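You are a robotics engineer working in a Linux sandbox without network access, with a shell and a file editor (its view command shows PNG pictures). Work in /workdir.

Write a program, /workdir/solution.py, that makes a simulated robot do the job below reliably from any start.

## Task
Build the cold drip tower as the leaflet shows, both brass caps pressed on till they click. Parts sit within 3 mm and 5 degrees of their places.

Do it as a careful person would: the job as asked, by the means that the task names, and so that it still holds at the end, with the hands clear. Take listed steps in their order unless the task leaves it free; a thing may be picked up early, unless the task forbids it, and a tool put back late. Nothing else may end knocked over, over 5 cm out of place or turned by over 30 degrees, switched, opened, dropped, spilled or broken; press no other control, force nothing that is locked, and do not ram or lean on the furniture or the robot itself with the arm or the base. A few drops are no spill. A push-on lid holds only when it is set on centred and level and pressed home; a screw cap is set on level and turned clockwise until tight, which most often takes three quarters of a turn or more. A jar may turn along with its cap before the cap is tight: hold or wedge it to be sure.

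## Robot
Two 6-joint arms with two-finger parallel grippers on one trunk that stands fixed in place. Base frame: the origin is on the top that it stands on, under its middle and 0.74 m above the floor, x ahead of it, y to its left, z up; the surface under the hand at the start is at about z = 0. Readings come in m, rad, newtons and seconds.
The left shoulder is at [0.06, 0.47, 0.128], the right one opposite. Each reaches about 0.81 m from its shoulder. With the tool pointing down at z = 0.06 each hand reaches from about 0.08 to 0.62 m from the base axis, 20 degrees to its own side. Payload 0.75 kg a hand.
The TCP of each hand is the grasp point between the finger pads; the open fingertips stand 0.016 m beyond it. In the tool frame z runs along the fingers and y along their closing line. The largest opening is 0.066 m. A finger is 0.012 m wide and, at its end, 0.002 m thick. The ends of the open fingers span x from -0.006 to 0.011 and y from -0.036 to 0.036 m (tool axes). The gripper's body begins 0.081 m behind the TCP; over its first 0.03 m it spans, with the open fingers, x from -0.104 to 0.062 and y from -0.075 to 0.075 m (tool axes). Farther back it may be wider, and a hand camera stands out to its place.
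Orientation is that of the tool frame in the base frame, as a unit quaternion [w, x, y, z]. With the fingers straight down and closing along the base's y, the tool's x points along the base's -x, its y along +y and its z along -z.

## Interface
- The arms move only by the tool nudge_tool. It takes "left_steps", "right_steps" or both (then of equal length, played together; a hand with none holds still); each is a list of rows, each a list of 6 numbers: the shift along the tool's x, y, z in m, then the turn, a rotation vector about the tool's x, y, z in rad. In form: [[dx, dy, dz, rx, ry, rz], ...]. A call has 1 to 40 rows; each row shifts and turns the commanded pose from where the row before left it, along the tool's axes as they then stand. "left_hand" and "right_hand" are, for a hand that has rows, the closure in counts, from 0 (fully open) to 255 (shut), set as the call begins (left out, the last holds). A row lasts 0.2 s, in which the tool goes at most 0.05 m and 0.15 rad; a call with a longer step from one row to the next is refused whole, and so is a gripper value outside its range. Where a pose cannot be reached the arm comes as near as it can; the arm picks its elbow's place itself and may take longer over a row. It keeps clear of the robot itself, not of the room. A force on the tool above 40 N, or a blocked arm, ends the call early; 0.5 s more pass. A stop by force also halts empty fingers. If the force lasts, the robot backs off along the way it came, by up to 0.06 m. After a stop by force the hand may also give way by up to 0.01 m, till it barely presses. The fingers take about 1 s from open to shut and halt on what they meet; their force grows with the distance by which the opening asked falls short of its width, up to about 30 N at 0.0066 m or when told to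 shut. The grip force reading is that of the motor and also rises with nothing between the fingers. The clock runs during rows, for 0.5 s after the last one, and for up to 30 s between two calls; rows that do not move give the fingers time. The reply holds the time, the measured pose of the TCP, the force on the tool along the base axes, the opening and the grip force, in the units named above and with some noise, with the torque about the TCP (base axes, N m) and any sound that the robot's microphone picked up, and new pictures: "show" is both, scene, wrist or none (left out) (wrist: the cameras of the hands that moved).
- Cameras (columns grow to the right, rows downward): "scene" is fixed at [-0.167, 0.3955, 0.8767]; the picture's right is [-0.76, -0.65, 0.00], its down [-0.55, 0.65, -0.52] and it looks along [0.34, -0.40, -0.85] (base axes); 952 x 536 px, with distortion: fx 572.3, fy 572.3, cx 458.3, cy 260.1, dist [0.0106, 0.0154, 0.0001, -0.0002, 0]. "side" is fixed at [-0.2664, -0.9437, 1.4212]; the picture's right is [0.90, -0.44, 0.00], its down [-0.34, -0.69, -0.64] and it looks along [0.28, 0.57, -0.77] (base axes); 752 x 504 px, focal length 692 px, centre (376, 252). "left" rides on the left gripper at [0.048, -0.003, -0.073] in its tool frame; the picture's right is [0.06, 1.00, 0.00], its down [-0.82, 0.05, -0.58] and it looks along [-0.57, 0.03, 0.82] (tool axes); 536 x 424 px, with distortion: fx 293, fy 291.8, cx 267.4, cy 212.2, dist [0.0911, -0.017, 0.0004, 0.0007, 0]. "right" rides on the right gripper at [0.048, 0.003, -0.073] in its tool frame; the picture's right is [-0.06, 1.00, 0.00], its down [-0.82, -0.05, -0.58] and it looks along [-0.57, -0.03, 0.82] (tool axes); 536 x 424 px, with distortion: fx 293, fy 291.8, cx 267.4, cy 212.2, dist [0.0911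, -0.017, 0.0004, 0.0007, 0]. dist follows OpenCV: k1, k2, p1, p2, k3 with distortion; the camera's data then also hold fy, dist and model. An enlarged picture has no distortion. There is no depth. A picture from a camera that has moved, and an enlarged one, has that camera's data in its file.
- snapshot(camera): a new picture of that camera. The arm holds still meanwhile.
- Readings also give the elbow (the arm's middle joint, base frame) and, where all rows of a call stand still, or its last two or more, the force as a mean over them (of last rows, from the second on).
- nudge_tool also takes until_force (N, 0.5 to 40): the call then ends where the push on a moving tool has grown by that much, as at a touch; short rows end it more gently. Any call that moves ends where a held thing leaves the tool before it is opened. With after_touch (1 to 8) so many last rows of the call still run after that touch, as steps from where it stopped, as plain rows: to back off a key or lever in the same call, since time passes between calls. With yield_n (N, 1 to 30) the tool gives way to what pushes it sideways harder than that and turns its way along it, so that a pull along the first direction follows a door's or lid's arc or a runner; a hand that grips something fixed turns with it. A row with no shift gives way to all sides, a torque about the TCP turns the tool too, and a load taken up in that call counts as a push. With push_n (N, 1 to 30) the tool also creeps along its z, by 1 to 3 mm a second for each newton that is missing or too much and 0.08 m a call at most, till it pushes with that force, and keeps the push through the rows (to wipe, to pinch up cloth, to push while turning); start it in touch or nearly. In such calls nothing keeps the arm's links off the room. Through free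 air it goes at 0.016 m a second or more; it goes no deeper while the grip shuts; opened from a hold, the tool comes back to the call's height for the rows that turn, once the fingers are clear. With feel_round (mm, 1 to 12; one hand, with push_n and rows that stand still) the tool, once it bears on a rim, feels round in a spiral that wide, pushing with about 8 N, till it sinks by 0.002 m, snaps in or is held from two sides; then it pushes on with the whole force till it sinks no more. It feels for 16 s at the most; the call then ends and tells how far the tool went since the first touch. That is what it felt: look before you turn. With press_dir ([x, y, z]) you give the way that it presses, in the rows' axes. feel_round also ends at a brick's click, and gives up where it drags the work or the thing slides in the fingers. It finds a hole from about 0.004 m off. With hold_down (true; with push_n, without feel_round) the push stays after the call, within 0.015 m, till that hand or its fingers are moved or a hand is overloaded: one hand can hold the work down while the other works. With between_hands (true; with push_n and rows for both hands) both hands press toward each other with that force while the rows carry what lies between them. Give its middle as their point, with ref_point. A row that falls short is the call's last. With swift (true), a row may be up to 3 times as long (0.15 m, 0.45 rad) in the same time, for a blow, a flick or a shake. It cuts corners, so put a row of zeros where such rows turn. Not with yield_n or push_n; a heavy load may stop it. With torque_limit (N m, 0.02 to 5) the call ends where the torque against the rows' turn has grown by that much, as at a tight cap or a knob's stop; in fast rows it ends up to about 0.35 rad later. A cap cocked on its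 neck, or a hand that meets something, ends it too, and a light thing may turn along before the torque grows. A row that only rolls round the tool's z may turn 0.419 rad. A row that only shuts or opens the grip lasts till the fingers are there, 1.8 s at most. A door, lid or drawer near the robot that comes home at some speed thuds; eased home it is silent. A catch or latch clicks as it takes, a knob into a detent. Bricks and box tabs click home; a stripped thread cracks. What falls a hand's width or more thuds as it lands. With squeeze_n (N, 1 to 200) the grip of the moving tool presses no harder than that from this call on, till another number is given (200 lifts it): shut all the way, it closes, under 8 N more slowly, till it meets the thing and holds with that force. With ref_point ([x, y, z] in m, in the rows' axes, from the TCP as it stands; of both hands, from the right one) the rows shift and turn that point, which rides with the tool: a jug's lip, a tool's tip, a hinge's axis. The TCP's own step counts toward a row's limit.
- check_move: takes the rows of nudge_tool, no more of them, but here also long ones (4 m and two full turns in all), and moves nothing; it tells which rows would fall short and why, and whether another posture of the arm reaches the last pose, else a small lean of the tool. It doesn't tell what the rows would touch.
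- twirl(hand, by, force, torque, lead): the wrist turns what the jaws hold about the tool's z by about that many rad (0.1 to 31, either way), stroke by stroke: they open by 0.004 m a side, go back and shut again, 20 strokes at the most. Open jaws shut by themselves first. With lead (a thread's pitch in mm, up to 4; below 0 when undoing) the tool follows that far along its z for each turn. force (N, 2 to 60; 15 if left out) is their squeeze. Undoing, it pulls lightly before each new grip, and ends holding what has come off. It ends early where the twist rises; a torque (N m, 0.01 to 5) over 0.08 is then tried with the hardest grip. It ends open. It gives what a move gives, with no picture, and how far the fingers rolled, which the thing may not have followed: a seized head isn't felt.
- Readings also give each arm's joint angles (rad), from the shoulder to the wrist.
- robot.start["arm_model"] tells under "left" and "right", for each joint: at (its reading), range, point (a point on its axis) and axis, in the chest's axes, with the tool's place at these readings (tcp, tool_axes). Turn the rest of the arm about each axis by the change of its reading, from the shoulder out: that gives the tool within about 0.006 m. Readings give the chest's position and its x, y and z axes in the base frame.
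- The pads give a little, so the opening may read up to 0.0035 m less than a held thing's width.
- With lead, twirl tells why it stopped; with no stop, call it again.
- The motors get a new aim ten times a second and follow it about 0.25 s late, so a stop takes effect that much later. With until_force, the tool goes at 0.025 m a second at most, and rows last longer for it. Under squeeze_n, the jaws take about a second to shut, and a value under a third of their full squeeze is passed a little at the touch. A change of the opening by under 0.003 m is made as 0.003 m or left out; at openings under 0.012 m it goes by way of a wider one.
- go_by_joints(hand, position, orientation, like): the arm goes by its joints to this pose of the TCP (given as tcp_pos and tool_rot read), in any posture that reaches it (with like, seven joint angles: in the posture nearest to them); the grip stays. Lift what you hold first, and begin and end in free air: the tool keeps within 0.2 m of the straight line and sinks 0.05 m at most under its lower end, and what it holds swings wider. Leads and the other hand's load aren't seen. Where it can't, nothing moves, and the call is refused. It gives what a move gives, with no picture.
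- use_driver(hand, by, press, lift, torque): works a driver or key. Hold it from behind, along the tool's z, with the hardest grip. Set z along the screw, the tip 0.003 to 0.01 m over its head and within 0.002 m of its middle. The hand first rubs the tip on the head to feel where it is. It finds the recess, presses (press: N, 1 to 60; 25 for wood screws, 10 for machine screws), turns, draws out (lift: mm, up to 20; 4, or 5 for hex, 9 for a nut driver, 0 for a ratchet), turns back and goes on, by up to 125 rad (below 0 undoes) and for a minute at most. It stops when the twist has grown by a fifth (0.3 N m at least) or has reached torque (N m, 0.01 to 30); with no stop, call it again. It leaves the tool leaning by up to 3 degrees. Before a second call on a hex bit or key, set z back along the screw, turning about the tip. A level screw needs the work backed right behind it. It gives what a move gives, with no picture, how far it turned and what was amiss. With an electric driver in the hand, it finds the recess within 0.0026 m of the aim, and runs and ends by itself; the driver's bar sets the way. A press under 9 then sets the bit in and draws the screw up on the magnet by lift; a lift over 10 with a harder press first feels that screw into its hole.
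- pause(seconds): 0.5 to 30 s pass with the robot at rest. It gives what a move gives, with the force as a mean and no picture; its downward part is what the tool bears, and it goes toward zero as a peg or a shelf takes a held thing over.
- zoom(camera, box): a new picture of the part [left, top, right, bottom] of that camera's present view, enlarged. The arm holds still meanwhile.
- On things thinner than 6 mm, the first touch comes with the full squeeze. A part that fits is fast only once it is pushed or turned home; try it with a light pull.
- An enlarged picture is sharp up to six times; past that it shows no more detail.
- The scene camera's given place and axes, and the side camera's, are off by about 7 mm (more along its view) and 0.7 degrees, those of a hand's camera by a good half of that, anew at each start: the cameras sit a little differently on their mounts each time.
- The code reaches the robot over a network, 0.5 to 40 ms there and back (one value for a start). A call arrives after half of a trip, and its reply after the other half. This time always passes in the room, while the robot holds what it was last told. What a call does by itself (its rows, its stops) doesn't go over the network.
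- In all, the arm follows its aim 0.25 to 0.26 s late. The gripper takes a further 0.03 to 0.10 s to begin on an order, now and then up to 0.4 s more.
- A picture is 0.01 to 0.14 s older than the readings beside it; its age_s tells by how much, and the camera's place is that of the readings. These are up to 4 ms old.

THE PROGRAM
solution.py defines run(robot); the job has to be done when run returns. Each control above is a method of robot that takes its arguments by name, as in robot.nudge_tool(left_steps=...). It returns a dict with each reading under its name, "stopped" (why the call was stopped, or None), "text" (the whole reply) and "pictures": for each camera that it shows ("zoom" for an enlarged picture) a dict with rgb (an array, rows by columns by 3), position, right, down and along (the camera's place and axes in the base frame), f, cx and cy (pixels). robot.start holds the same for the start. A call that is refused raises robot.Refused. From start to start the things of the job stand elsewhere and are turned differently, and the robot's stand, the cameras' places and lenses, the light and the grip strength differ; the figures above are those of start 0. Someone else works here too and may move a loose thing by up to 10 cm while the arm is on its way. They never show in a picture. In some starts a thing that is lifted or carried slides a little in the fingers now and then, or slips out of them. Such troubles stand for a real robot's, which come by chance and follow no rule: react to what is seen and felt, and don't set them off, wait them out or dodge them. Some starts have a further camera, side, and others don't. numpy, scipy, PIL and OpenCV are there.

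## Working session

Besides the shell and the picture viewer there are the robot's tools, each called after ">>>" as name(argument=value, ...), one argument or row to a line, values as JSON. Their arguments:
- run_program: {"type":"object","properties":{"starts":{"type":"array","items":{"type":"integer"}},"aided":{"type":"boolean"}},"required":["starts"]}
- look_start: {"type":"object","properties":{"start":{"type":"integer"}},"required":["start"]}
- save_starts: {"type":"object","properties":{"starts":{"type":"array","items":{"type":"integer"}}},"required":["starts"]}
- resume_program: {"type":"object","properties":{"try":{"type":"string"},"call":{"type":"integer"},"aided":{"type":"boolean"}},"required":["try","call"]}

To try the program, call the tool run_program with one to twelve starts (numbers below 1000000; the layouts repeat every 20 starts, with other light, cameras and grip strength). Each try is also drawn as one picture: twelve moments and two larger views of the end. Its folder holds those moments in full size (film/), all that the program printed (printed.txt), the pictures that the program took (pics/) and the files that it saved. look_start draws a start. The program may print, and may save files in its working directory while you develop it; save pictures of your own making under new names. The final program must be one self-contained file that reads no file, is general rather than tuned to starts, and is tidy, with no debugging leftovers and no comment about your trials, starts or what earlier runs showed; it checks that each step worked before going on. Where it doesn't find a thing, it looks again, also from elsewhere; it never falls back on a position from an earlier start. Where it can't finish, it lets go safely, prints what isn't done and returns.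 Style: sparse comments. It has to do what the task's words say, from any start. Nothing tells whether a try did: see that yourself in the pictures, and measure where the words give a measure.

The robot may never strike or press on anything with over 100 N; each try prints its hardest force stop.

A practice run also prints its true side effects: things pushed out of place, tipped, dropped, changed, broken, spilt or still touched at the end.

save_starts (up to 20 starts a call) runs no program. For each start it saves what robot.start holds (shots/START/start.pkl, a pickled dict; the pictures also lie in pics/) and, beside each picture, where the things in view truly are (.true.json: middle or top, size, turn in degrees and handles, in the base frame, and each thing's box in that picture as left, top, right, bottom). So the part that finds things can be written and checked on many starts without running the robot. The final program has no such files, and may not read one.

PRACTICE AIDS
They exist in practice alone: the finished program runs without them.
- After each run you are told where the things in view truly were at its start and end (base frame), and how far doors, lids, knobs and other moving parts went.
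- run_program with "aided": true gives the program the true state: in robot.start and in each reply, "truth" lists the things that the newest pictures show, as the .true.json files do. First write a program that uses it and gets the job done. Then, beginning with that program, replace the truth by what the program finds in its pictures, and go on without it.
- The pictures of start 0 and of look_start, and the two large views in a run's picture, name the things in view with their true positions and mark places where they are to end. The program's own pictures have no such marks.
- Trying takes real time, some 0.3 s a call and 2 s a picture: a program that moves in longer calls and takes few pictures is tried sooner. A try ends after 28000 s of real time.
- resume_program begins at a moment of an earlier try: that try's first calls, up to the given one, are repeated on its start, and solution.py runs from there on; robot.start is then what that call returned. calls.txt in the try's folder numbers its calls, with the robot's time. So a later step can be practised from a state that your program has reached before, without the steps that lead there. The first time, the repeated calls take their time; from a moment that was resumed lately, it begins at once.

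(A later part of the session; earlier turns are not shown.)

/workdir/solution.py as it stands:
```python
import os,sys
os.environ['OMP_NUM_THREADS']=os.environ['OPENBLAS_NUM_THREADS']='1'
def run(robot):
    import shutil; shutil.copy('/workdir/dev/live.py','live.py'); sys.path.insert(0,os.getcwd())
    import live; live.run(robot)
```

>>> run_program(
  starts=[100,101,102,103,104,106,108,114],
)

```text
start 100: the program ran to its end; ended at 720 s after 389 calls; force stops 0; side effects: none; picture: runs/038_start100/film.png
truly, at the start (base frame, m): drip tower base middle [0.186, -0.062, 0.017], turned -9.0 degrees; long dark post middle [0.318, 0.33, 0.064], turned -90.0 degrees; short pale post middle [0.318, -0.31, 0.057], turned -90.0 degrees; wooden deck middle [0.386, 0.265, 0.015], turned -90.0 degrees; long dark post middle [0.318, 0.27, 0.064], turned -90.0 degrees; short pale post middle [0.318, -0.37, 0.057], turned -90.0 degrees; wooden deck middle [0.384, -0.233, 0.015], turned 88.0 degrees; glass carafe middle [0.327, 0.099, 0.037], turned 5.0 degrees; white carafe lid middle [0.176, 0.228, 0.017], turned 79.0 degrees; amber coffee chamber middle [0.212, 0.351, 0.037], turned 123.0 degrees; filter plunger middle [0.244, 0.196, 0.037], turned -97.0 degrees; black chamber lid middle [0.124, 0.298, 0.007], turned -166.0 degrees; blue water glass middle [0.218, -0.22, 0.04], turned -90.0 degrees; drip needle middle [0.291, -0.225, 0.051], turned -32.0 degrees; blue lid middle [0.241, -0.34, 0.017], turned -90.0 degrees; brass cap middle [0.399, 0.105, 0.011], turned 115.0 degrees
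truly, at the end (base frame, m): drip tower base middle [0.186, -0.062, 0.017], turned -9.0 degrees; long dark post middle [0.257, -0.074, 0.074], turned -151.0 degrees; short pale post middle [0.114, -0.052, 0.161], turned 38.0 degrees; wooden deck middle [0.186, -0.062, 0.189], turned 171.0 degrees; long dark post middle [0.115, -0.052, 0.074], turned 114.0 degrees; short pale post middle [0.258, -0.074, 0.161], turned -41.0 degrees; wooden deck middle [0.186, -0.063, 0.109], turned -9.0 degrees; glass carafe middle [0.185, -0.061, 0.044], turned 12.0 degrees; white carafe lid middle [0.185, -0.062, 0.075], turned 89.0 degrees; amber coffee chamber middle [0.185, -0.063, 0.129], turned -62.0 degrees; filter plunger middle [0.185, -0.063, 0.145], turned -97.0 degrees; black chamber lid middle [0.185, -0.063, 0.157], turned -111.0 degrees; blue water glass middle [0.218, -0.22, 0.04], turned -90.0 degrees; drip needle middle [0.291, -0.225, 0.051], turned -32.0 degrees; blue lid middle [0.241, -0.34, 0.017], turned -90.0 degrees; brass cap middle [0.399, 0.105, 0.011], turned 115.0 degrees
deck: dropped

start 101: the program ran to its end; ended at 502 s after 330 calls; force stops 0; side effects: none; picture: runs/038_start101/film.png
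truly, at the start (base frame, m): drip tower base middle [0.245, -0.008, 0.017], turned -149.0 degrees; long dark post middle [0.368, 0.33, 0.064], turned -90.0 degrees; short pale post middle [0.368, -0.31, 0.057], turned -90.0 degrees; wooden deck middle [0.436, 0.265, 0.015], turned -90.0 degrees; long dark post middle [0.368, 0.27, 0.064], turned -90.0 degrees; short pale post middle [0.368, -0.37, 0.057], turned -90.0 degrees; wooden deck middle [0.469, -0.4, 0.014], turned 115.0 degrees; glass carafe middle [0.363, 0.17, 0.04], turned -90.0 degrees; white carafe lid middle [0.147, 0.3, 0.007], turned -120.0 degrees; amber coffee chamber middle [0.288, 0.36, 0.037], turned -81.0 degrees; filter plunger middle [0.293, 0.245, 0.037], turned -90.0 degrees; black chamber lid middle [0.272, 0.18, 0.017], turned 151.0 degrees; blue water glass middle [0.268, -0.22, 0.04], turned -90.0 degrees; drip needle middle [0.353, -0.413, 0.041], turned -75.0 degrees; blue lid middle [0.285, -0.391, 0.017], turned 138.0 degrees; brass cap middle [0.397, 0.099, 0.01], turned -3.0 degrees
truly, at the end (base frame, m): drip tower base middle [0.245, -0.008, 0.017], turned -149.0 degrees; long dark post middle [0.184, -0.046, 0.074], turned -172.0 degrees; short pale post middle [0.307, 0.03, 0.161], turned -23.0 degrees; wooden deck middle [0.246, -0.008, 0.109], turned -149.0 degrees; long dark post middle [0.306, 0.03, 0.074], turned -102.0 degrees; short pale post middle [0.184, -0.045, 0.161], turned 3.0 degrees; wooden deck middle [0.246, -0.009, 0.189], turned 31.0 degrees; glass carafe middle [0.245, -0.007, 0.044], turned -122.0 degrees; white carafe lid middle [0.244, -0.008, 0.075], turned -35.0 degrees; amber coffee chamber middle [0.245, -0.008, 0.129], turned -148.0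 degrees; filter plunger middle [0.247, -0.009, 0.145], turned -103.0 degrees; black chamber lid middle [0.248, -0.009, 0.16], turned 54.0 degrees; blue water glass middle [0.268, -0.22, 0.04], turned -88.0 degrees; drip needle middle [0.353, -0.413, 0.041], turned -75.0 degrees; blue lid middle [0.285, -0.391, 0.017], turned 138.0 degrees; brass cap middle [0.397, 0.099, 0.01], turned -3.0 degrees
deck: dropped

start 102: the program ran to its end; ended at 760 s after 416 calls; force stops 0; side effects: none; picture: runs/038_start102/film.png
truly, at the start (base frame, m): drip tower base middle [0.234, -0.057, 0.017], turned 147.0 degrees; long dark post middle [0.368, 0.28, 0.064], turned -90.0 degrees; short pale post middle [0.368, -0.36, 0.057], turned -90.0 degrees; wooden deck middle [0.436, 0.215, 0.015], turned -90.0 degrees; long dark post middle [0.368, 0.22, 0.064], turned -90.0 degrees; short pale post middle [0.368, -0.42, 0.057], turned -90.0 degrees; wooden deck middle [0.436, -0.355, 0.015], turned -90.0 degrees; glass carafe middle [0.363, 0.12, 0.04], turned -90.0 degrees; white carafe lid middle [0.229, 0.103, 0.017], turned 13.0 degrees; amber coffee chamber middle [0.258, 0.371, 0.024], turned -4.0 degrees; filter plunger middle [0.293, 0.195, 0.037], turned -90.0 degrees; black chamber lid middle [0.144, 0.214, 0.007], turned 154.0 degrees; blue water glass middle [0.147, -0.211, 0.03], turned -31.0 degrees; drip needle middle [0.384, -0.21, 0.051], turned -134.0 degrees; blue lid middle [0.302, -0.444, 0.017], turned 1.0 degrees; brass cap middle [0.381, 0.04, 0.01], turned 7.0 degrees
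truly, at the end (base frame, m): drip tower base middle [0.234, -0.057, 0.017], turned 147.0 degrees; long dark post middle [0.174, -0.018, 0.074], turned 169.0 degrees; short pale post middle [0.173, -0.018, 0.161], turned 27.0 degrees; wooden deck middle [0.234, -0.058, 0.109], turned -33.0 degrees; long dark post middle [0.295, -0.096, 0.074], turned -148.0 degrees; short pale post middle [0.295, -0.096, 0.161], turned -49.0 degrees; wooden deck middle [0.234, -0.056, 0.189], turned -33.0 degrees; glass carafe middle [0.235, -0.058, 0.044], turned -140.0 degrees; white carafe lid middle [0.235, -0.057, 0.075], turned 7.0 degrees; amber coffee chamber middle [0.233, -0.057, 0.129], turned 138.0 degrees; filter plunger middle [0.233, -0.057, 0.145], turned -156.0 degrees; black chamber lid middle [0.234, -0.057, 0.157], turned -152.0 degrees; blue water glass middle [0.146, -0.213, 0.03], turned -28.0 degrees; drip needle middle [0.384, -0.21, 0.051], turned -134.0 degrees; blue lid middle [0.301, -0.444, 0.017], turned 1.0 degrees; brass cap middle [0.381, 0.04, 0.01], turned 7.0 degrees
deck: dropped
deck: the deck is not where it was

start 103: the program ran to its end; ended at 1464 s after 654 calls; force stops 0; side effects: none; picture: runs/038_start103/film.png
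truly, at the start (base frame, m): drip tower base middle [0.338, -0.024, 0.017], turned -44.0 degrees; long dark post middle [0.368, 0.33, 0.064], turned -90.0 degrees; short pale post middle [0.368, -0.31, 0.057], turned -90.0 degrees; wooden deck middle [0.436, 0.265, 0.015], turned -90.0 degrees; long dark post middle [0.368, 0.27, 0.064], turned -90.0 degrees; short pale post middle [0.368, -0.37, 0.057], turned -90.0 degrees; wooden deck middle [0.474, -0.383, 0.014], turned -60.0 degrees; glass carafe middle [0.337, 0.146, 0.04], turned 26.0 degrees; white carafe lid middle [0.253, 0.17, 0.017], turned -90.0 degrees; amber coffee chamber middle [0.303, 0.43, 0.024], turned 1.0 degrees; filter plunger middle [0.293, 0.245, 0.037], turned -90.0 degrees; black chamber lid middle [0.182, 0.236, 0.009], turned -118.0 degrees; blue water glass middle [0.163, -0.144, 0.03], turned 116.0 degrees; drip needle middle [0.261, -0.411, 0.041], turned -54.0 degrees; blue lid middle [0.296, -0.224, 0.017], turned -118.0 degrees; brass cap middle [0.436, 0.142, 0.021], turned -90.0 degrees
truly, at the end (base frame, m): drip tower base middle [0.338, -0.024, 0.017], turned -44.0 degrees; long dark post middle [0.389, -0.074, 0.074], turned -156.0 degrees; short pale post middle [0.39, -0.074, 0.161], turned -72.0 degrees; wooden deck middle [0.468, 0.043, 0.011], turned -92.0 degrees; long dark post middle [0.286, 0.027, 0.074], turned -116.0 degrees; short pale post middle [0.286, 0.026, 0.161], turned -49.0 degrees; wooden deck middle [0.337, -0.023, 0.109], turned 136.0 degrees; glass carafe middle [0.338, -0.024, 0.044], turned 13.0 degrees; white carafe lid middle [0.338, -0.025, 0.075], turned -138.0 degrees; amber coffee chamber middle [0.337, -0.024, 0.129], turned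 138.0 degrees; filter plunger middle [0.336, -0.024, 0.145], turned -146.0 degrees; black chamber lid middle [0.337, -0.024, 0.157], turned -15.0 degrees; blue water glass middle [0.163, -0.144, 0.03], turned 116.0 degrees; drip needle middle [0.261, -0.411, 0.041], turned -54.0 degrees; blue lid middle [0.295, -0.224, 0.017], turned -119.0 degrees; brass cap middle [0.436, 0.142, 0.021], turned -90.0 degrees
deck: dropped
deck: dropped
deck: there is no way to take it
deck: there is no way to take it
deck: there is no way to take it
deck: there is no way to take it
deck: there is no way to take it
deck: there is no way to take it
deck: there is no way to take it
deck: there is no way to take it
deck: there is no way to take it
deck: there is no way to take it
deck: there is no way to take it
deck: there is no way to take it
deck: there is no way to take it
Not in place: deck, cap, cap, glass, needle, blue lid

start 104: the program ran to its end; ended at 655 s after 373 calls; force stops 0; side effects: none; picture: runs/038_start104/film.png
truly, at the start (base frame, m): drip tower base middle [0.266, 0.039, 0.017], turned 141.0 degrees; long dark post middle [0.368, 0.38, 0.064], turned -90.0 degrees; short pale post middle [0.368, -0.26, 0.057], turned -90.0 degrees; wooden deck middle [0.436, 0.315, 0.015], turned -90.0 degrees; long dark post middle [0.368, 0.32, 0.064], turned -90.0 degrees; short pale post middle [0.368, -0.32, 0.057], turned -90.0 degrees; wooden deck middle [0.436, -0.255, 0.015], turned -90.0 degrees; glass carafe middle [0.365, 0.198, 0.04], turned -90.0 degrees; white carafe lid middle [0.141, 0.263, 0.007], turned 105.0 degrees; amber coffee chamber middle [0.267, 0.481, 0.024], turned 174.0 degrees; filter plunger middle [0.297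, 0.34, 0.037], turned 67.0 degrees; black chamber lid middle [0.224, 0.276, 0.017], turned -117.0 degrees; blue water glass middle [0.268, -0.126, 0.04], turned 170.0 degrees; drip needle middle [0.316, -0.19, 0.051], turned 104.0 degrees; blue lid middle [0.293, -0.278, 0.017], turned -7.0 degrees; brass cap middle [0.305, 0.232, 0.021], turned 73.0 degrees
truly, at the end (base frame, m): drip tower base middle [0.266, 0.039, 0.017], turned 141.0 degrees; long dark post middle [0.322, -0.007, 0.074], turned -146.0 degrees; short pale post middle [0.21, 0.085, 0.161], turned 14.0 degrees; wooden deck middle [0.266, 0.039, 0.189], turned -39.0 degrees; long dark post middle [0.21, 0.084, 0.074], turned -134.0 degrees; short pale post middle [0.323, -0.007, 0.161], turned -57.0 degrees; wooden deck middle [0.266, 0.038, 0.109], turned 141.0 degrees; glass carafe middle [0.267, 0.038, 0.044], turned -115.0 degrees; white carafe lid middle [0.267, 0.038, 0.075], turned 177.0 degrees; amber coffee chamber middle [0.266, 0.038, 0.129], turned -20.0 degrees; filter plunger middle [0.266, 0.037, 0.145], turned 20.0 degrees; black chamber lid middle [0.266, 0.037, 0.157], turned -97.0 degrees; blue water glass middle [0.262, -0.125, 0.04], turned 163.0 degrees; drip needle middle [0.316, -0.19, 0.051], turned 104.0 degrees; blue lid middle [0.293, -0.278, 0.017], turned -7.0 degrees; brass cap middle [0.305, 0.232, 0.021], turned 73.0 degrees
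deck: dropped

start 106: the program ran to its end; ended at 637 s after 393 calls; force stops 0; side effects: none; picture: runs/038_start106/film.png
truly, at the start (base frame, m): drip tower base middle [0.256, -0.118, 0.017], turned -169.0 degrees; long dark post middle [0.368, 0.23, 0.064], turned -90.0 degrees; short pale post middle [0.368, -0.41, 0.057], turned -90.0 degrees; wooden deck middle [0.436, 0.165, 0.015], turned -90.0 degrees; long dark post middle [0.368, 0.17, 0.064], turned -90.0 degrees; short pale post middle [0.368, -0.47, 0.057], turned -90.0 degrees; wooden deck middle [0.436, -0.405, 0.015], turned -90.0 degrees; glass carafe middle [0.363, 0.07, 0.04], turned -90.0 degrees; white carafe lid middle [0.279, 0.065, 0.017], turned -45.0 degrees; amber coffee chamber middle [0.302, 0.257, 0.037], turned 23.0 degrees; filter plunger middle [0.304, 0.157, 0.037], turned 34.0 degrees; black chamber lid middle [0.182, 0.229, 0.009], turned 30.0 degrees; blue water glass middle [0.156, -0.241, 0.03], turned 61.0 degrees; drip needle middle [0.331, -0.373, 0.051], turned -93.0 degrees; blue lid middle [0.271, -0.408, 0.017], turned 83.0 degrees; brass cap middle [0.45, -0.003, 0.01], turned -4.0 degrees
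truly, at the end (base frame, m): drip tower base middle [0.256, -0.118, 0.017], turned -169.0 degrees; long dark post middle [0.185, -0.131, 0.074], turned 160.0 degrees; short pale post middle [0.184, -0.132, 0.161], turned -7.0 degrees; wooden deck middle [0.255, -0.118, 0.189], turned 10.0 degrees; long dark post middle [0.327, -0.104, 0.074], turned -146.0 degrees; short pale post middle [0.327, -0.105, 0.161], turned -38.0 degrees; wooden deck middle [0.256, -0.118, 0.109], turned -169.0 degrees; glass carafe middle [0.256, -0.119, 0.044], turned -162.0 degrees; white carafe lid middle [0.255, -0.119, 0.075], turned -37.0 degrees; amber coffee chamber middle [0.255, -0.119, 0.129], turned -61.0 degrees; filter plunger middle [0.255, -0.118, 0.145], turned 30.0 degrees; black chamber lid middle [0.254, -0.119, 0.157], turned 129.0 degrees; blue water glass middle [0.156, -0.241, 0.03], turned 61.0 degrees; drip needle middle [0.331, -0.373, 0.051], turned -94.0 degrees; blue lid middle [0.271, -0.408, 0.017], turned 82.0 degrees; brass cap middle [0.45, -0.003, 0.01], turned -4.0 degrees
deck: dropped
deck: dropped

start 108: the program ran to its end; ended at 648 s after 368 calls; force stops 0; side effects: none; picture: runs/038_start108/film.png
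truly, at the start (base frame, m): drip tower base middle [0.249, 0.031, 0.017], turned -42.0 degrees; long dark post middle [0.318, 0.38, 0.064], turned -90.0 degrees; short pale post middle [0.318, -0.26, 0.057], turned -90.0 degrees; wooden deck middle [0.407, 0.375, 0.015], turned -107.0 degrees; long dark post middle [0.318, 0.32, 0.064], turned -90.0 degrees; short pale post middle [0.318, -0.32, 0.057], turned -90.0 degrees; wooden deck middle [0.415, -0.336, 0.014], turned -91.0 degrees; glass carafe middle [0.287, 0.222, 0.04], turned -168.0 degrees; white carafe lid middle [0.174, 0.274, 0.017], turned 59.0 degrees; amber coffee chamber middle [0.221, 0.479, 0.024], turned 1.0 degrees; filter plunger middle [0.243, 0.295, 0.037], turned -90.0 degrees; black chamber lid middle [0.101, 0.263, 0.007], turned -82.0 degrees; blue water glass middle [0.214, -0.128, 0.04], turned 31.0 degrees; drip needle middle [0.376, -0.113, 0.051], turned -55.0 degrees; blue lid middle [0.254, -0.261, 0.017], turned 75.0 degrees; brass cap middle [0.364, 0.212, 0.021], turned -95.0 degrees
truly, at the end (base frame, m): drip tower base middle [0.249, 0.031, 0.017], turned -42.0 degrees; long dark post middle [0.303, -0.017, 0.074], turned -131.0 degrees; short pale post middle [0.195, 0.079, 0.161], turned -51.0 degrees; wooden deck middle [0.249, 0.031, 0.109], turned 138.0 degrees; long dark post middle [0.195, 0.079, 0.074], turned -156.0 degrees; short pale post middle [0.303, -0.018, 0.161], turned -65.0 degrees; wooden deck middle [0.249, 0.031, 0.189], turned -42.0 degrees; glass carafe middle [0.249, 0.031, 0.044], turned 169.0 degrees; white carafe lid middle [0.249, 0.031, 0.075], turned 110.0 degrees; amber coffee chamber middle [0.248, 0.031, 0.129], turned -173.0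 degrees; filter plunger middle [0.249, 0.031, 0.145], turned -117.0 degrees; black chamber lid middle [0.249, 0.031, 0.157], turned 37.0 degrees; blue water glass middle [0.214, -0.128, 0.04], turned 31.0 degrees; drip needle middle [0.394, -0.04, 0.01], turned -62.0 degrees; blue lid middle [0.254, -0.261, 0.017], turned 75.0 degrees; brass cap middle [0.366, 0.212, 0.021], turned -96.0 degrees
deck: dropped

start 114: the program ran to its end; ended at 566 s after 361 calls; force stops 0; side effects: none; picture: runs/038_start114/film.png
truly, at the start (base frame, m): drip tower base middle [0.23, -0.007, 0.017], turned -99.0 degrees; long dark post middle [0.368, 0.33, 0.064], turned -90.0 degrees; short pale post middle [0.368, -0.31, 0.057], turned -90.0 degrees; wooden deck middle [0.465, 0.315, 0.015], turned 109.0 degrees; long dark post middle [0.368, 0.27, 0.064], turned -90.0 degrees; short pale post middle [0.368, -0.37, 0.057], turned -90.0 degrees; wooden deck middle [0.436, -0.305, 0.015], turned -90.0 degrees; glass carafe middle [0.363, 0.17, 0.04], turned -90.0 degrees; white carafe lid middle [0.191, 0.24, 0.013], turned 72.0 degrees; amber coffee chamber middle [0.305, 0.428, 0.024], turned -3.0 degrees; filter plunger middle [0.307, 0.258, 0.037], turned -172.0 degrees; black chamber lid middle [0.216, 0.327, 0.017], turned -126.0 degrees; blue water glass middle [0.177, -0.158, 0.03], turned 89.0 degrees; drip needle middle [0.278, -0.393, 0.051], turned -95.0 degrees; blue lid middle [0.267, -0.294, 0.017], turned -124.0 degrees; brass cap middle [0.306, 0.162, 0.021], turned 151.0 degrees
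truly, at the end (base frame, m): drip tower base middle [0.23, -0.007, 0.017], turned -99.0 degrees; long dark post middle [0.242, 0.064, 0.074], turned -123.0 degrees; short pale post middle [0.242, 0.063, 0.161], turned 2.0 degrees; wooden deck middle [0.231, -0.007, 0.109], turned 81.0 degrees; long dark post middle [0.219, -0.078, 0.074], turned -173.0 degrees; short pale post middle [0.218, -0.078, 0.161], turned -28.0 degrees; wooden deck middle [0.23, -0.008, 0.189], turned -99.0 degrees; glass carafe middle [0.23, -0.008, 0.044], turned -117.0 degrees; white carafe lid middle [0.231, -0.008, 0.075], turned 180.0 degrees; amber coffee chamber middle [0.23, -0.007, 0.129], turned 88.0 degrees; filter plunger middle [0.23, -0.007, 0.145], turned 123.0 degrees; black chamber lid middle [0.231, -0.007, 0.157], turned -58.0 degrees; blue water glass middle [0.177, -0.158, 0.03], turned 89.0 degrees; drip needle middle [0.278, -0.393, 0.051], turned -95.0 degrees; blue lid middle [0.267, -0.294, 0.017], turned -124.0 degrees; brass cap middle [0.308, 0.162, 0.021], turned 150.0 degrees
deck: dropped
deck: dropped
```

```bash
cd /workdir/runs; sed -n '/^FILL 7/,$p' 038_start101/log.txt | grep -v "glide gap" | cut -c1-220 | head -90
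```

```text
FILL 7 black lid call 195 cpu 58
 take left black lid at [273.6 176.4 10.1] lean 0 tilt 0.25
  look 37 c197 t283  l:blackl0.66
  look 38 c199 t286  l:blackl0.69
  gripped width 46.6 force 33.0 inhand [6.7 0.0 22.5] ax [-14.4 -0.0 -55.5]
  look 39 c207 t300  inhand [6.8 0.0 22.5] ax [-14.4 0.2 -55.5] off [0.6 2.3 64.3] [0.4 -0.1] l:blackl0.72 r:peg0.23 r:blackl0.64
   steer [36.0]  -> [-0.8 0.6 39.8] [0.2 0.5] F [2.6 -6.6 2.5]
   steer [27.0]  -> [2.8 0.2 25.5] [-0.2 -0.0] F [0.6 -1.1 2.1]
  look 40 c211 t304  inhand [6.8 0.0 22.5] ax [-14.4 0.2 -55.5] off [2.8 0.1 25.4] [-0.2 0.1] l:blackl0.72 r:blackl0.63
   steer [19.4]  -> [-1.0 -0.1 19.2] [0.1 -0.2] F [-0.1 0.4 0.6]
   steer [13.2]  -> [-0.8 -0.5 14.9] [-0.2 -0.1] F [2.0 -6.6 2.7]
   steer [9.5]  -> [-0.2 0.2 11.6] [-0.2 -0.2] F [1.7 -6.1 1.6]
  look 41 c216 t309  inhand [6.8 0.0 22.4] ax [-14.3 0.2 -55.5] off [-0.3 0.2 11.6] [-0.1 -0.2] l:blackl0.72 r:peg0.23 r:blackl0.59
   steer [5.6]  -> [-0.1 0.0 9.4] [-0.1 -0.0] F [2.2 -6.6 1.8]
   steer [3.4]  -> [-0.2 0.3 6.4] [-0.1 -0.0] F [2.1 -6.3 1.2]
   steer [0.4]  -> [0.2 0.7 0.7] [0.0 -0.1] F [0.1 -2.1 6.5]
  look 42 c223 t316  l:blackl0.72 r:peg0.24 r:blackl0.66
 SITS True black lid [-0.1 0.3 0.1] 0.2 0.70
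FILL 8 pale post call 223 cpu 64
 take right pale post at [368.3 -313.8 10.3] lean 0 tilt 0.50
  look 43 c225 t326  r:palepo0.63 r:palepo0.61
  look 44 c227 t329  r:palepo0.55 r:palepo0.69
  gripped width 20.6 force 32.9 inhand [33.1 -0.0 60.3] ax [-27.4 0.0 -50.3]
  look 45 c234 t341  inhand [32.9 -0.1 60.0] ax [-26.5 0.1 -50.8] off [-0.5 3.5 52.5] [-0.6 -0.2] l:palepo0.58 l:palepo0.80 r:palepo0.58
   steer [27.0]  -> [0.7 0.6 28.3] [-0.2 -0.1] F [2.7 5.9 2.0]
   steer [18.0]  -> [0.2 -1.7 17.3] [0.4 -0.2] F [0.1 -1.1 0.8]
  look 46 c238 t346  inhand [32.9 -0.0 60.0] ax [-26.6 0.0 -50.8] off [0.1 -2.1 17.3] [0.5 -0.2] l:palepo0.58 l:palepo0.67 r:palepo0.59
   steer [11.3]  -> [-0.8 -0.3 10.2] [0.1 0.3] F [3.2 4.6 -0.3]
   steer [4.2]  -> [-0.9 -0.3 6.0] [-0.0 0.3] F [3.2 7.1 1.4]
   steer [-1.5]  -> [1.2 1.9 0.5] [-0.1 -0.1] F [0.1 0.5 4.8]
  look 47 c245 t353  l:palepo0.58 l:palepo0.62 r:palepo0.70
 SITS True pale post [0.6 0.6 0.2] 0.1 0.66
FILL 9 pale post call 245 cpu 71
 take right pale post at [368.2 -373.8 10.3] lean 0 tilt 0.25
  look 48 c247 t360  r:palepo0.59
  look 49 c249 t362  r:palepo0.60
  gripped width 20.4 force 33.1 inhand [18.3 0.0 66.1] ax [-14.2 -0.0 -55.5]
  look 50 c257 t376  inhand [17.8 0.1 67.5] ax [-13.5 -0.1 -55.7] off [0.8 2.1 52.0] [0.4 -0.2] l:palepo0.86 r:palepo0.68 r:palepo0.74
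   steer [27.0]  -> [1.5 0.9 27.8] [-0.2 -0.1] F [2.2 5.9 2.2]
   steer [18.0]  -> [1.4 0.6 18.7] [-0.3 -0.0] F [1.8 4.9 1.9]
  look 51 c261 t380  inhand [17.8 0.0 67.6] ax [-13.5 -0.1 -55.7] off [1.2 0.6 18.6] [-0.4 -0.1] l:palepo0.78 r:palepo0.69
   steer [12.6]  -> [0.2 0.5 13.1] [-0.1 -0.2] F [0.1 0.3 2.2]
   steer [7.1]  -> [-0.0 -0.6 7.3] [0.0 -0.1] F [0.5 1.3 2.1]
   steer [-1.5]  -> [-0.1 0.0 0.3] [-0.1 -0.3] F [0.9 0.2 7.8]
  look 52 c268 t388  l:palepo0.64 r:palepo0.77 r:palepo0.75
 SITS True pale post [0.0 -0.7 0.3] 0.1 0.71
FILL 10 deck call 268 cpu 77
 take right deck at [469.3 -403.9 8.5] lean 6 tilt 0.25
  look 53 c270 t397  r:deck0.90
  look 54 c272 t399  r:deck0.82
  gripped width 55.0 force 32.5 inhand [6.7 0.0 18.0] ax [-14.2 -0.0 -55.5]
  DROP deck [264.0 -19.1 240.5] call 277
   !! 278 nudge_tool None ['heard: thud']
  TROUBLE dropped
 RESCAN ['deck']
  look 55 c283 t423  r:peg0.25 r:deck0.84
  look 56 c285 t428  
  look 57 c287 t431  r:deck0.78
  look 58 c289 t434  r:deck0.78 r:blackl0.21 r:plunge0.14
  look 59 c291 t436  r:deck0.74 r:blackl0.20
  look 60 c293 t440  r:deck0.83 r:blackl0.22 r:plunge0.18
  look 61 c295 t443  r:deck0.81 r:plunge0.16
  look 62 c297 t447  r:deck0.78
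  look 63 c299 t449  r:deck0.84 r:blackl0.22
  look 64 c301 t452  r:deck0.78
  look 65 c303 t454  r:deck0.83
    probe deck 0.00 ('[247.3 -9.2 192.4]', 22)
    find deck 0.90 ('[284.4 -149.2 7.2]', 6)
 rescanned; missing [] [('blue lid', '[285.3 -394.4 9.6]', 1), ('glass', '[268.4 -223.6 10.5]', 0), ('needle', '[353.2 -416.6 -0.2]', 0), ('cap', '[464.7 -189.8 10.2]', 0), ('cap', '[402.1 94.6 -0.1]', 21), ('deck', '[28
 take right deck at [284.8 -150.1 8.6] lean 9 tilt 0.25
  look 66 c305 t464  r:deck0.76
  look 67 c307 t467  r:deck0.80
  gripped width 55.0 force 33.0 inhand [1.3 -0.0 19.0] ax [13.9 0.0 -55.6]
  look 68 c318 t488  inhand [1.0 -0.1 19.1] ax [14.1 -0.1 -55.5] off [-0.8 -0.2 64.1] [0.1 0.3] l:deck0.82 l:deck0.70 r:deck0.52 r:deck0.79
   steer [37.0]  -> [-1.5 -0.4 36.0] [0.6 0.2] F [2.8 6.8 0.8]
   steer [28.0]  -> [0.0 0.7 26.4] [0.2 -0.2] F [1.6 7.5 1.8]
  look 69 c322 t493  inhand [0.9 -0.1 19.1] ax [14.1 0.0 -55.5] off [0.2 0.9 27.0] [0.2 -0.2] l:deck0.80 l:deck0.71 r:deck0.44 r:blackl0.21 r:deck0.79
   steer [21.0]  -> [-0.3 -0.5 20.9] [0.1 -0.0] F [3.0 6.4 1.4]
   steer [14.9]  -> [-0.3 -0.2 14.9] [0.0 -0.2] F [1.5 7.0 1.2]
   steer [4.9]  -> [-0.2 -0.0 6.0] [0.0 -0.2] F [1.9 7.2 1.1]
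   steer [-1.5]  -> [0.5 0.4 0.7] [-0.2 -0.3] F [-0.6 0.1 7.3]
  look 70 c330 t502  l:deck0.80 l:deck0.74 r:deck0.80
 SITS True deck [0.3 -0.1 0.0] 0.1 0.77
FILL 11 cap call 330 cpu 96
```

```bash
cd /workdir/runs; sed -n '/^FILL 10/,$p' 038_start103/log.txt | grep -v "glide gap\|^  look" | cut -c1-160 | head -24; grep -h "DROP" 038*/log.txt; ls 038_start103/film
```

```text
FILL 10 deck call 313 cpu 92
 take left deck at [433.7 267.3 9.8] lean 0 tilt 0.50
  gripped width 55.0 force 26.9 inhand [9.2 0.0 17.7] ax [-27.5 -0.0 -50.2]
  DROP deck [349.7 5.7 238.8] call 322
  TROUBLE dropped
 RESCAN ['deck']
    probe deck 0.00 ('[337.0 -18.7 187.7]', 11)
    find deck 1.18 ('[465.7 45.2 5.2]', 4)
 rescanned; missing [] [('blue lid', '[295.7 -222.6 9.6]', 1), ('glass', '[162.4 -142.9 0.8]', 0), ('needle', '[261.8 -409.6 0.1]', 0), ('cap', '[434.2 143.9 10
 FREE deck [466.1 45.2 5.4] [0.0 -0.1 1.0]
  TROUBLE there is no way to take it
 RESCAN ['deck']
    probe deck 0.00 ('[337.5 -14.3 188.6]', 13)
    find deck 1.16 ('[465.9 44.8 5.0]', 4)
 rescanned; missing [] [('blue lid', '[295.2 -222.7 9.5]', 1), ('glass', '[162.2 -142.7 0.7]', 1), ('needle', '[261.8 -409.6 0.1]', 0), ('cap', '[434.1 143.8 10
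 FREE deck [466.0 45.3 5.5] [0.0 -0.1 1.0]
  TROUBLE there is no way to take it
 RESCAN ['deck']
    probe deck 0.00 ('[342.0 -21.8 188.4]', 11)
    find deck 1.16 ('[465.8 45.2 5.0]', 4)
 rescanned; missing [] [('blue lid', '[294.9 -222.7 9.5]', 1), ('glass', '[161.9 -142.4 0.9]', 1), ('needle', '[261.6 -409.7 0.5]', 0), ('cap', '[434.2 143.8 10
 FREE deck [466.0 45.2 5.2] [-0.0 -0.1 1.0]
  TROUBLE there is no way to take it
 RESCAN ['deck']
  DROP deck [358.4 -190.1 144.7] call 132
  DROP deck [264.0 -19.1 240.5] call 277
  DROP deck [263.8 -88.8 255.7] call 277
  DROP deck [390.7 -216.9 204.1] call 136
  DROP deck [349.7 5.7 238.8] call 322
  DROP deck [379.9 -173.6 194.3] call 130
  DROP deck [294.6 -149.7 157.8] call 135
  DROP deck [326.9 81.4 48.0] call 325
  DROP deck [339.6 -82.4 148.6] call 131
  DROP deck [261.7 116.8 222.3] call 131
  DROP deck [325.2 -195.9 194.4] call 311
00_0s.png
01_63s.png
02_100s.png
03_151s.png
04_210s.png
05_304s.png
06_420s.png
07_584s.png
08_860s.png
09_1071s.png
10_1282s.png
11_1464s.png
```

```bash
cd /workdir/runs; grep -n "^  look" 038_start103/log.txt | grep "deck" | sed -n '/c3[2-5]/p' | cut -c1-120 | head -14; python3 - <<'E'
import cv2,numpy as np
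a=cv2.imread('/workdir/runs/038_start103/film/11_1464s.png'); b=cv2.imread('/workdir/runs/038_start101/l070.jpg')
a=cv2.resize(a[100:300,250:520],None,fx=3,fy=3,interpolation=cv2.INTER_CUBIC); a=(255*(a/255.)**.7).astype(np.uint8)
b=cv2.resize(b,None,fx=600/b.shape[0],fy=600/b.shape[0])
cv2.imwrite('/workdir/v/a103.png',a); cv2.imwrite('/workdir/v/b101.png',b)
E
```

```text
206:  look 71 c332 t531  l:deck0.63
207:  look 72 c334 t534  l:peg0.20 l:plunge0.21 l:deck0.72
208:  look 73 c336 t536  l:deck0.66
209:  look 74 c338 t539  l:plunge0.19 l:deck0.70
210:  look 75 c340 t543  l:deck0.82
211:  look 76 c342 t547  l:deck0.66
212:  look 77 c344 t549  l:deck0.64
224:  look 82 c356 t601  l:deck0.67
225:  look 83 c358 t604  l:deck0.67
```

View /workdir/v/a103.png

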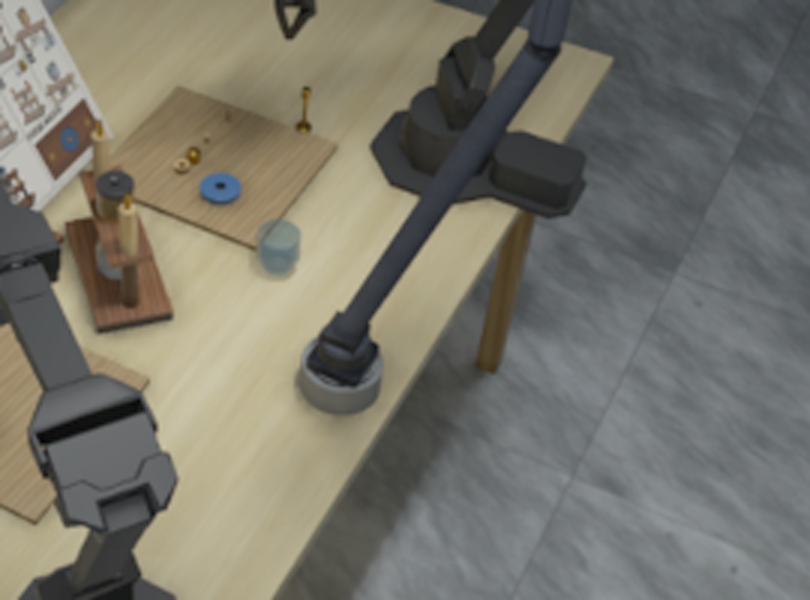

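View /workdir/v/b101.png

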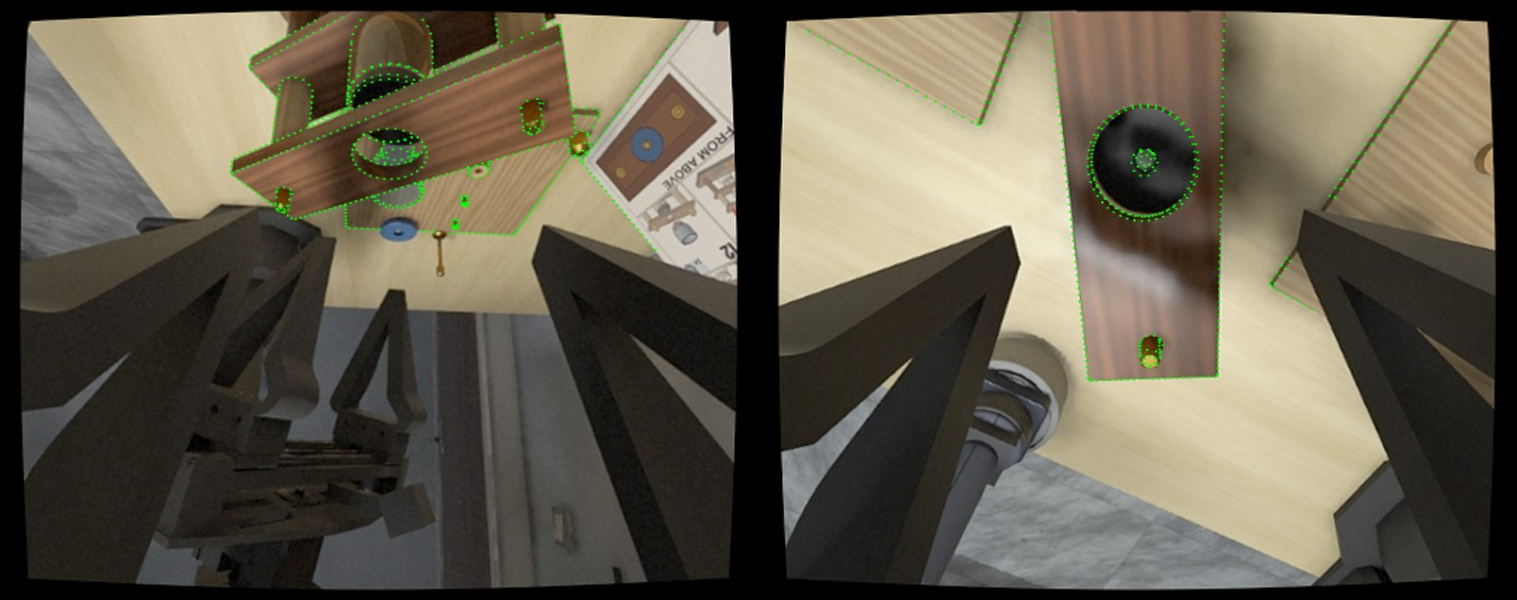

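```bash
cd /workdir; cat dev/m[1-7].py > solution.py; awk 'length>124 {print FILENAME": "FNR": "length}' solution.py; mkdir -p dev/bak5; cp dev/m[1-7].py dev/bak5/; python3 -c "import solution"
```

```text
solution.py: 1049: 125
```

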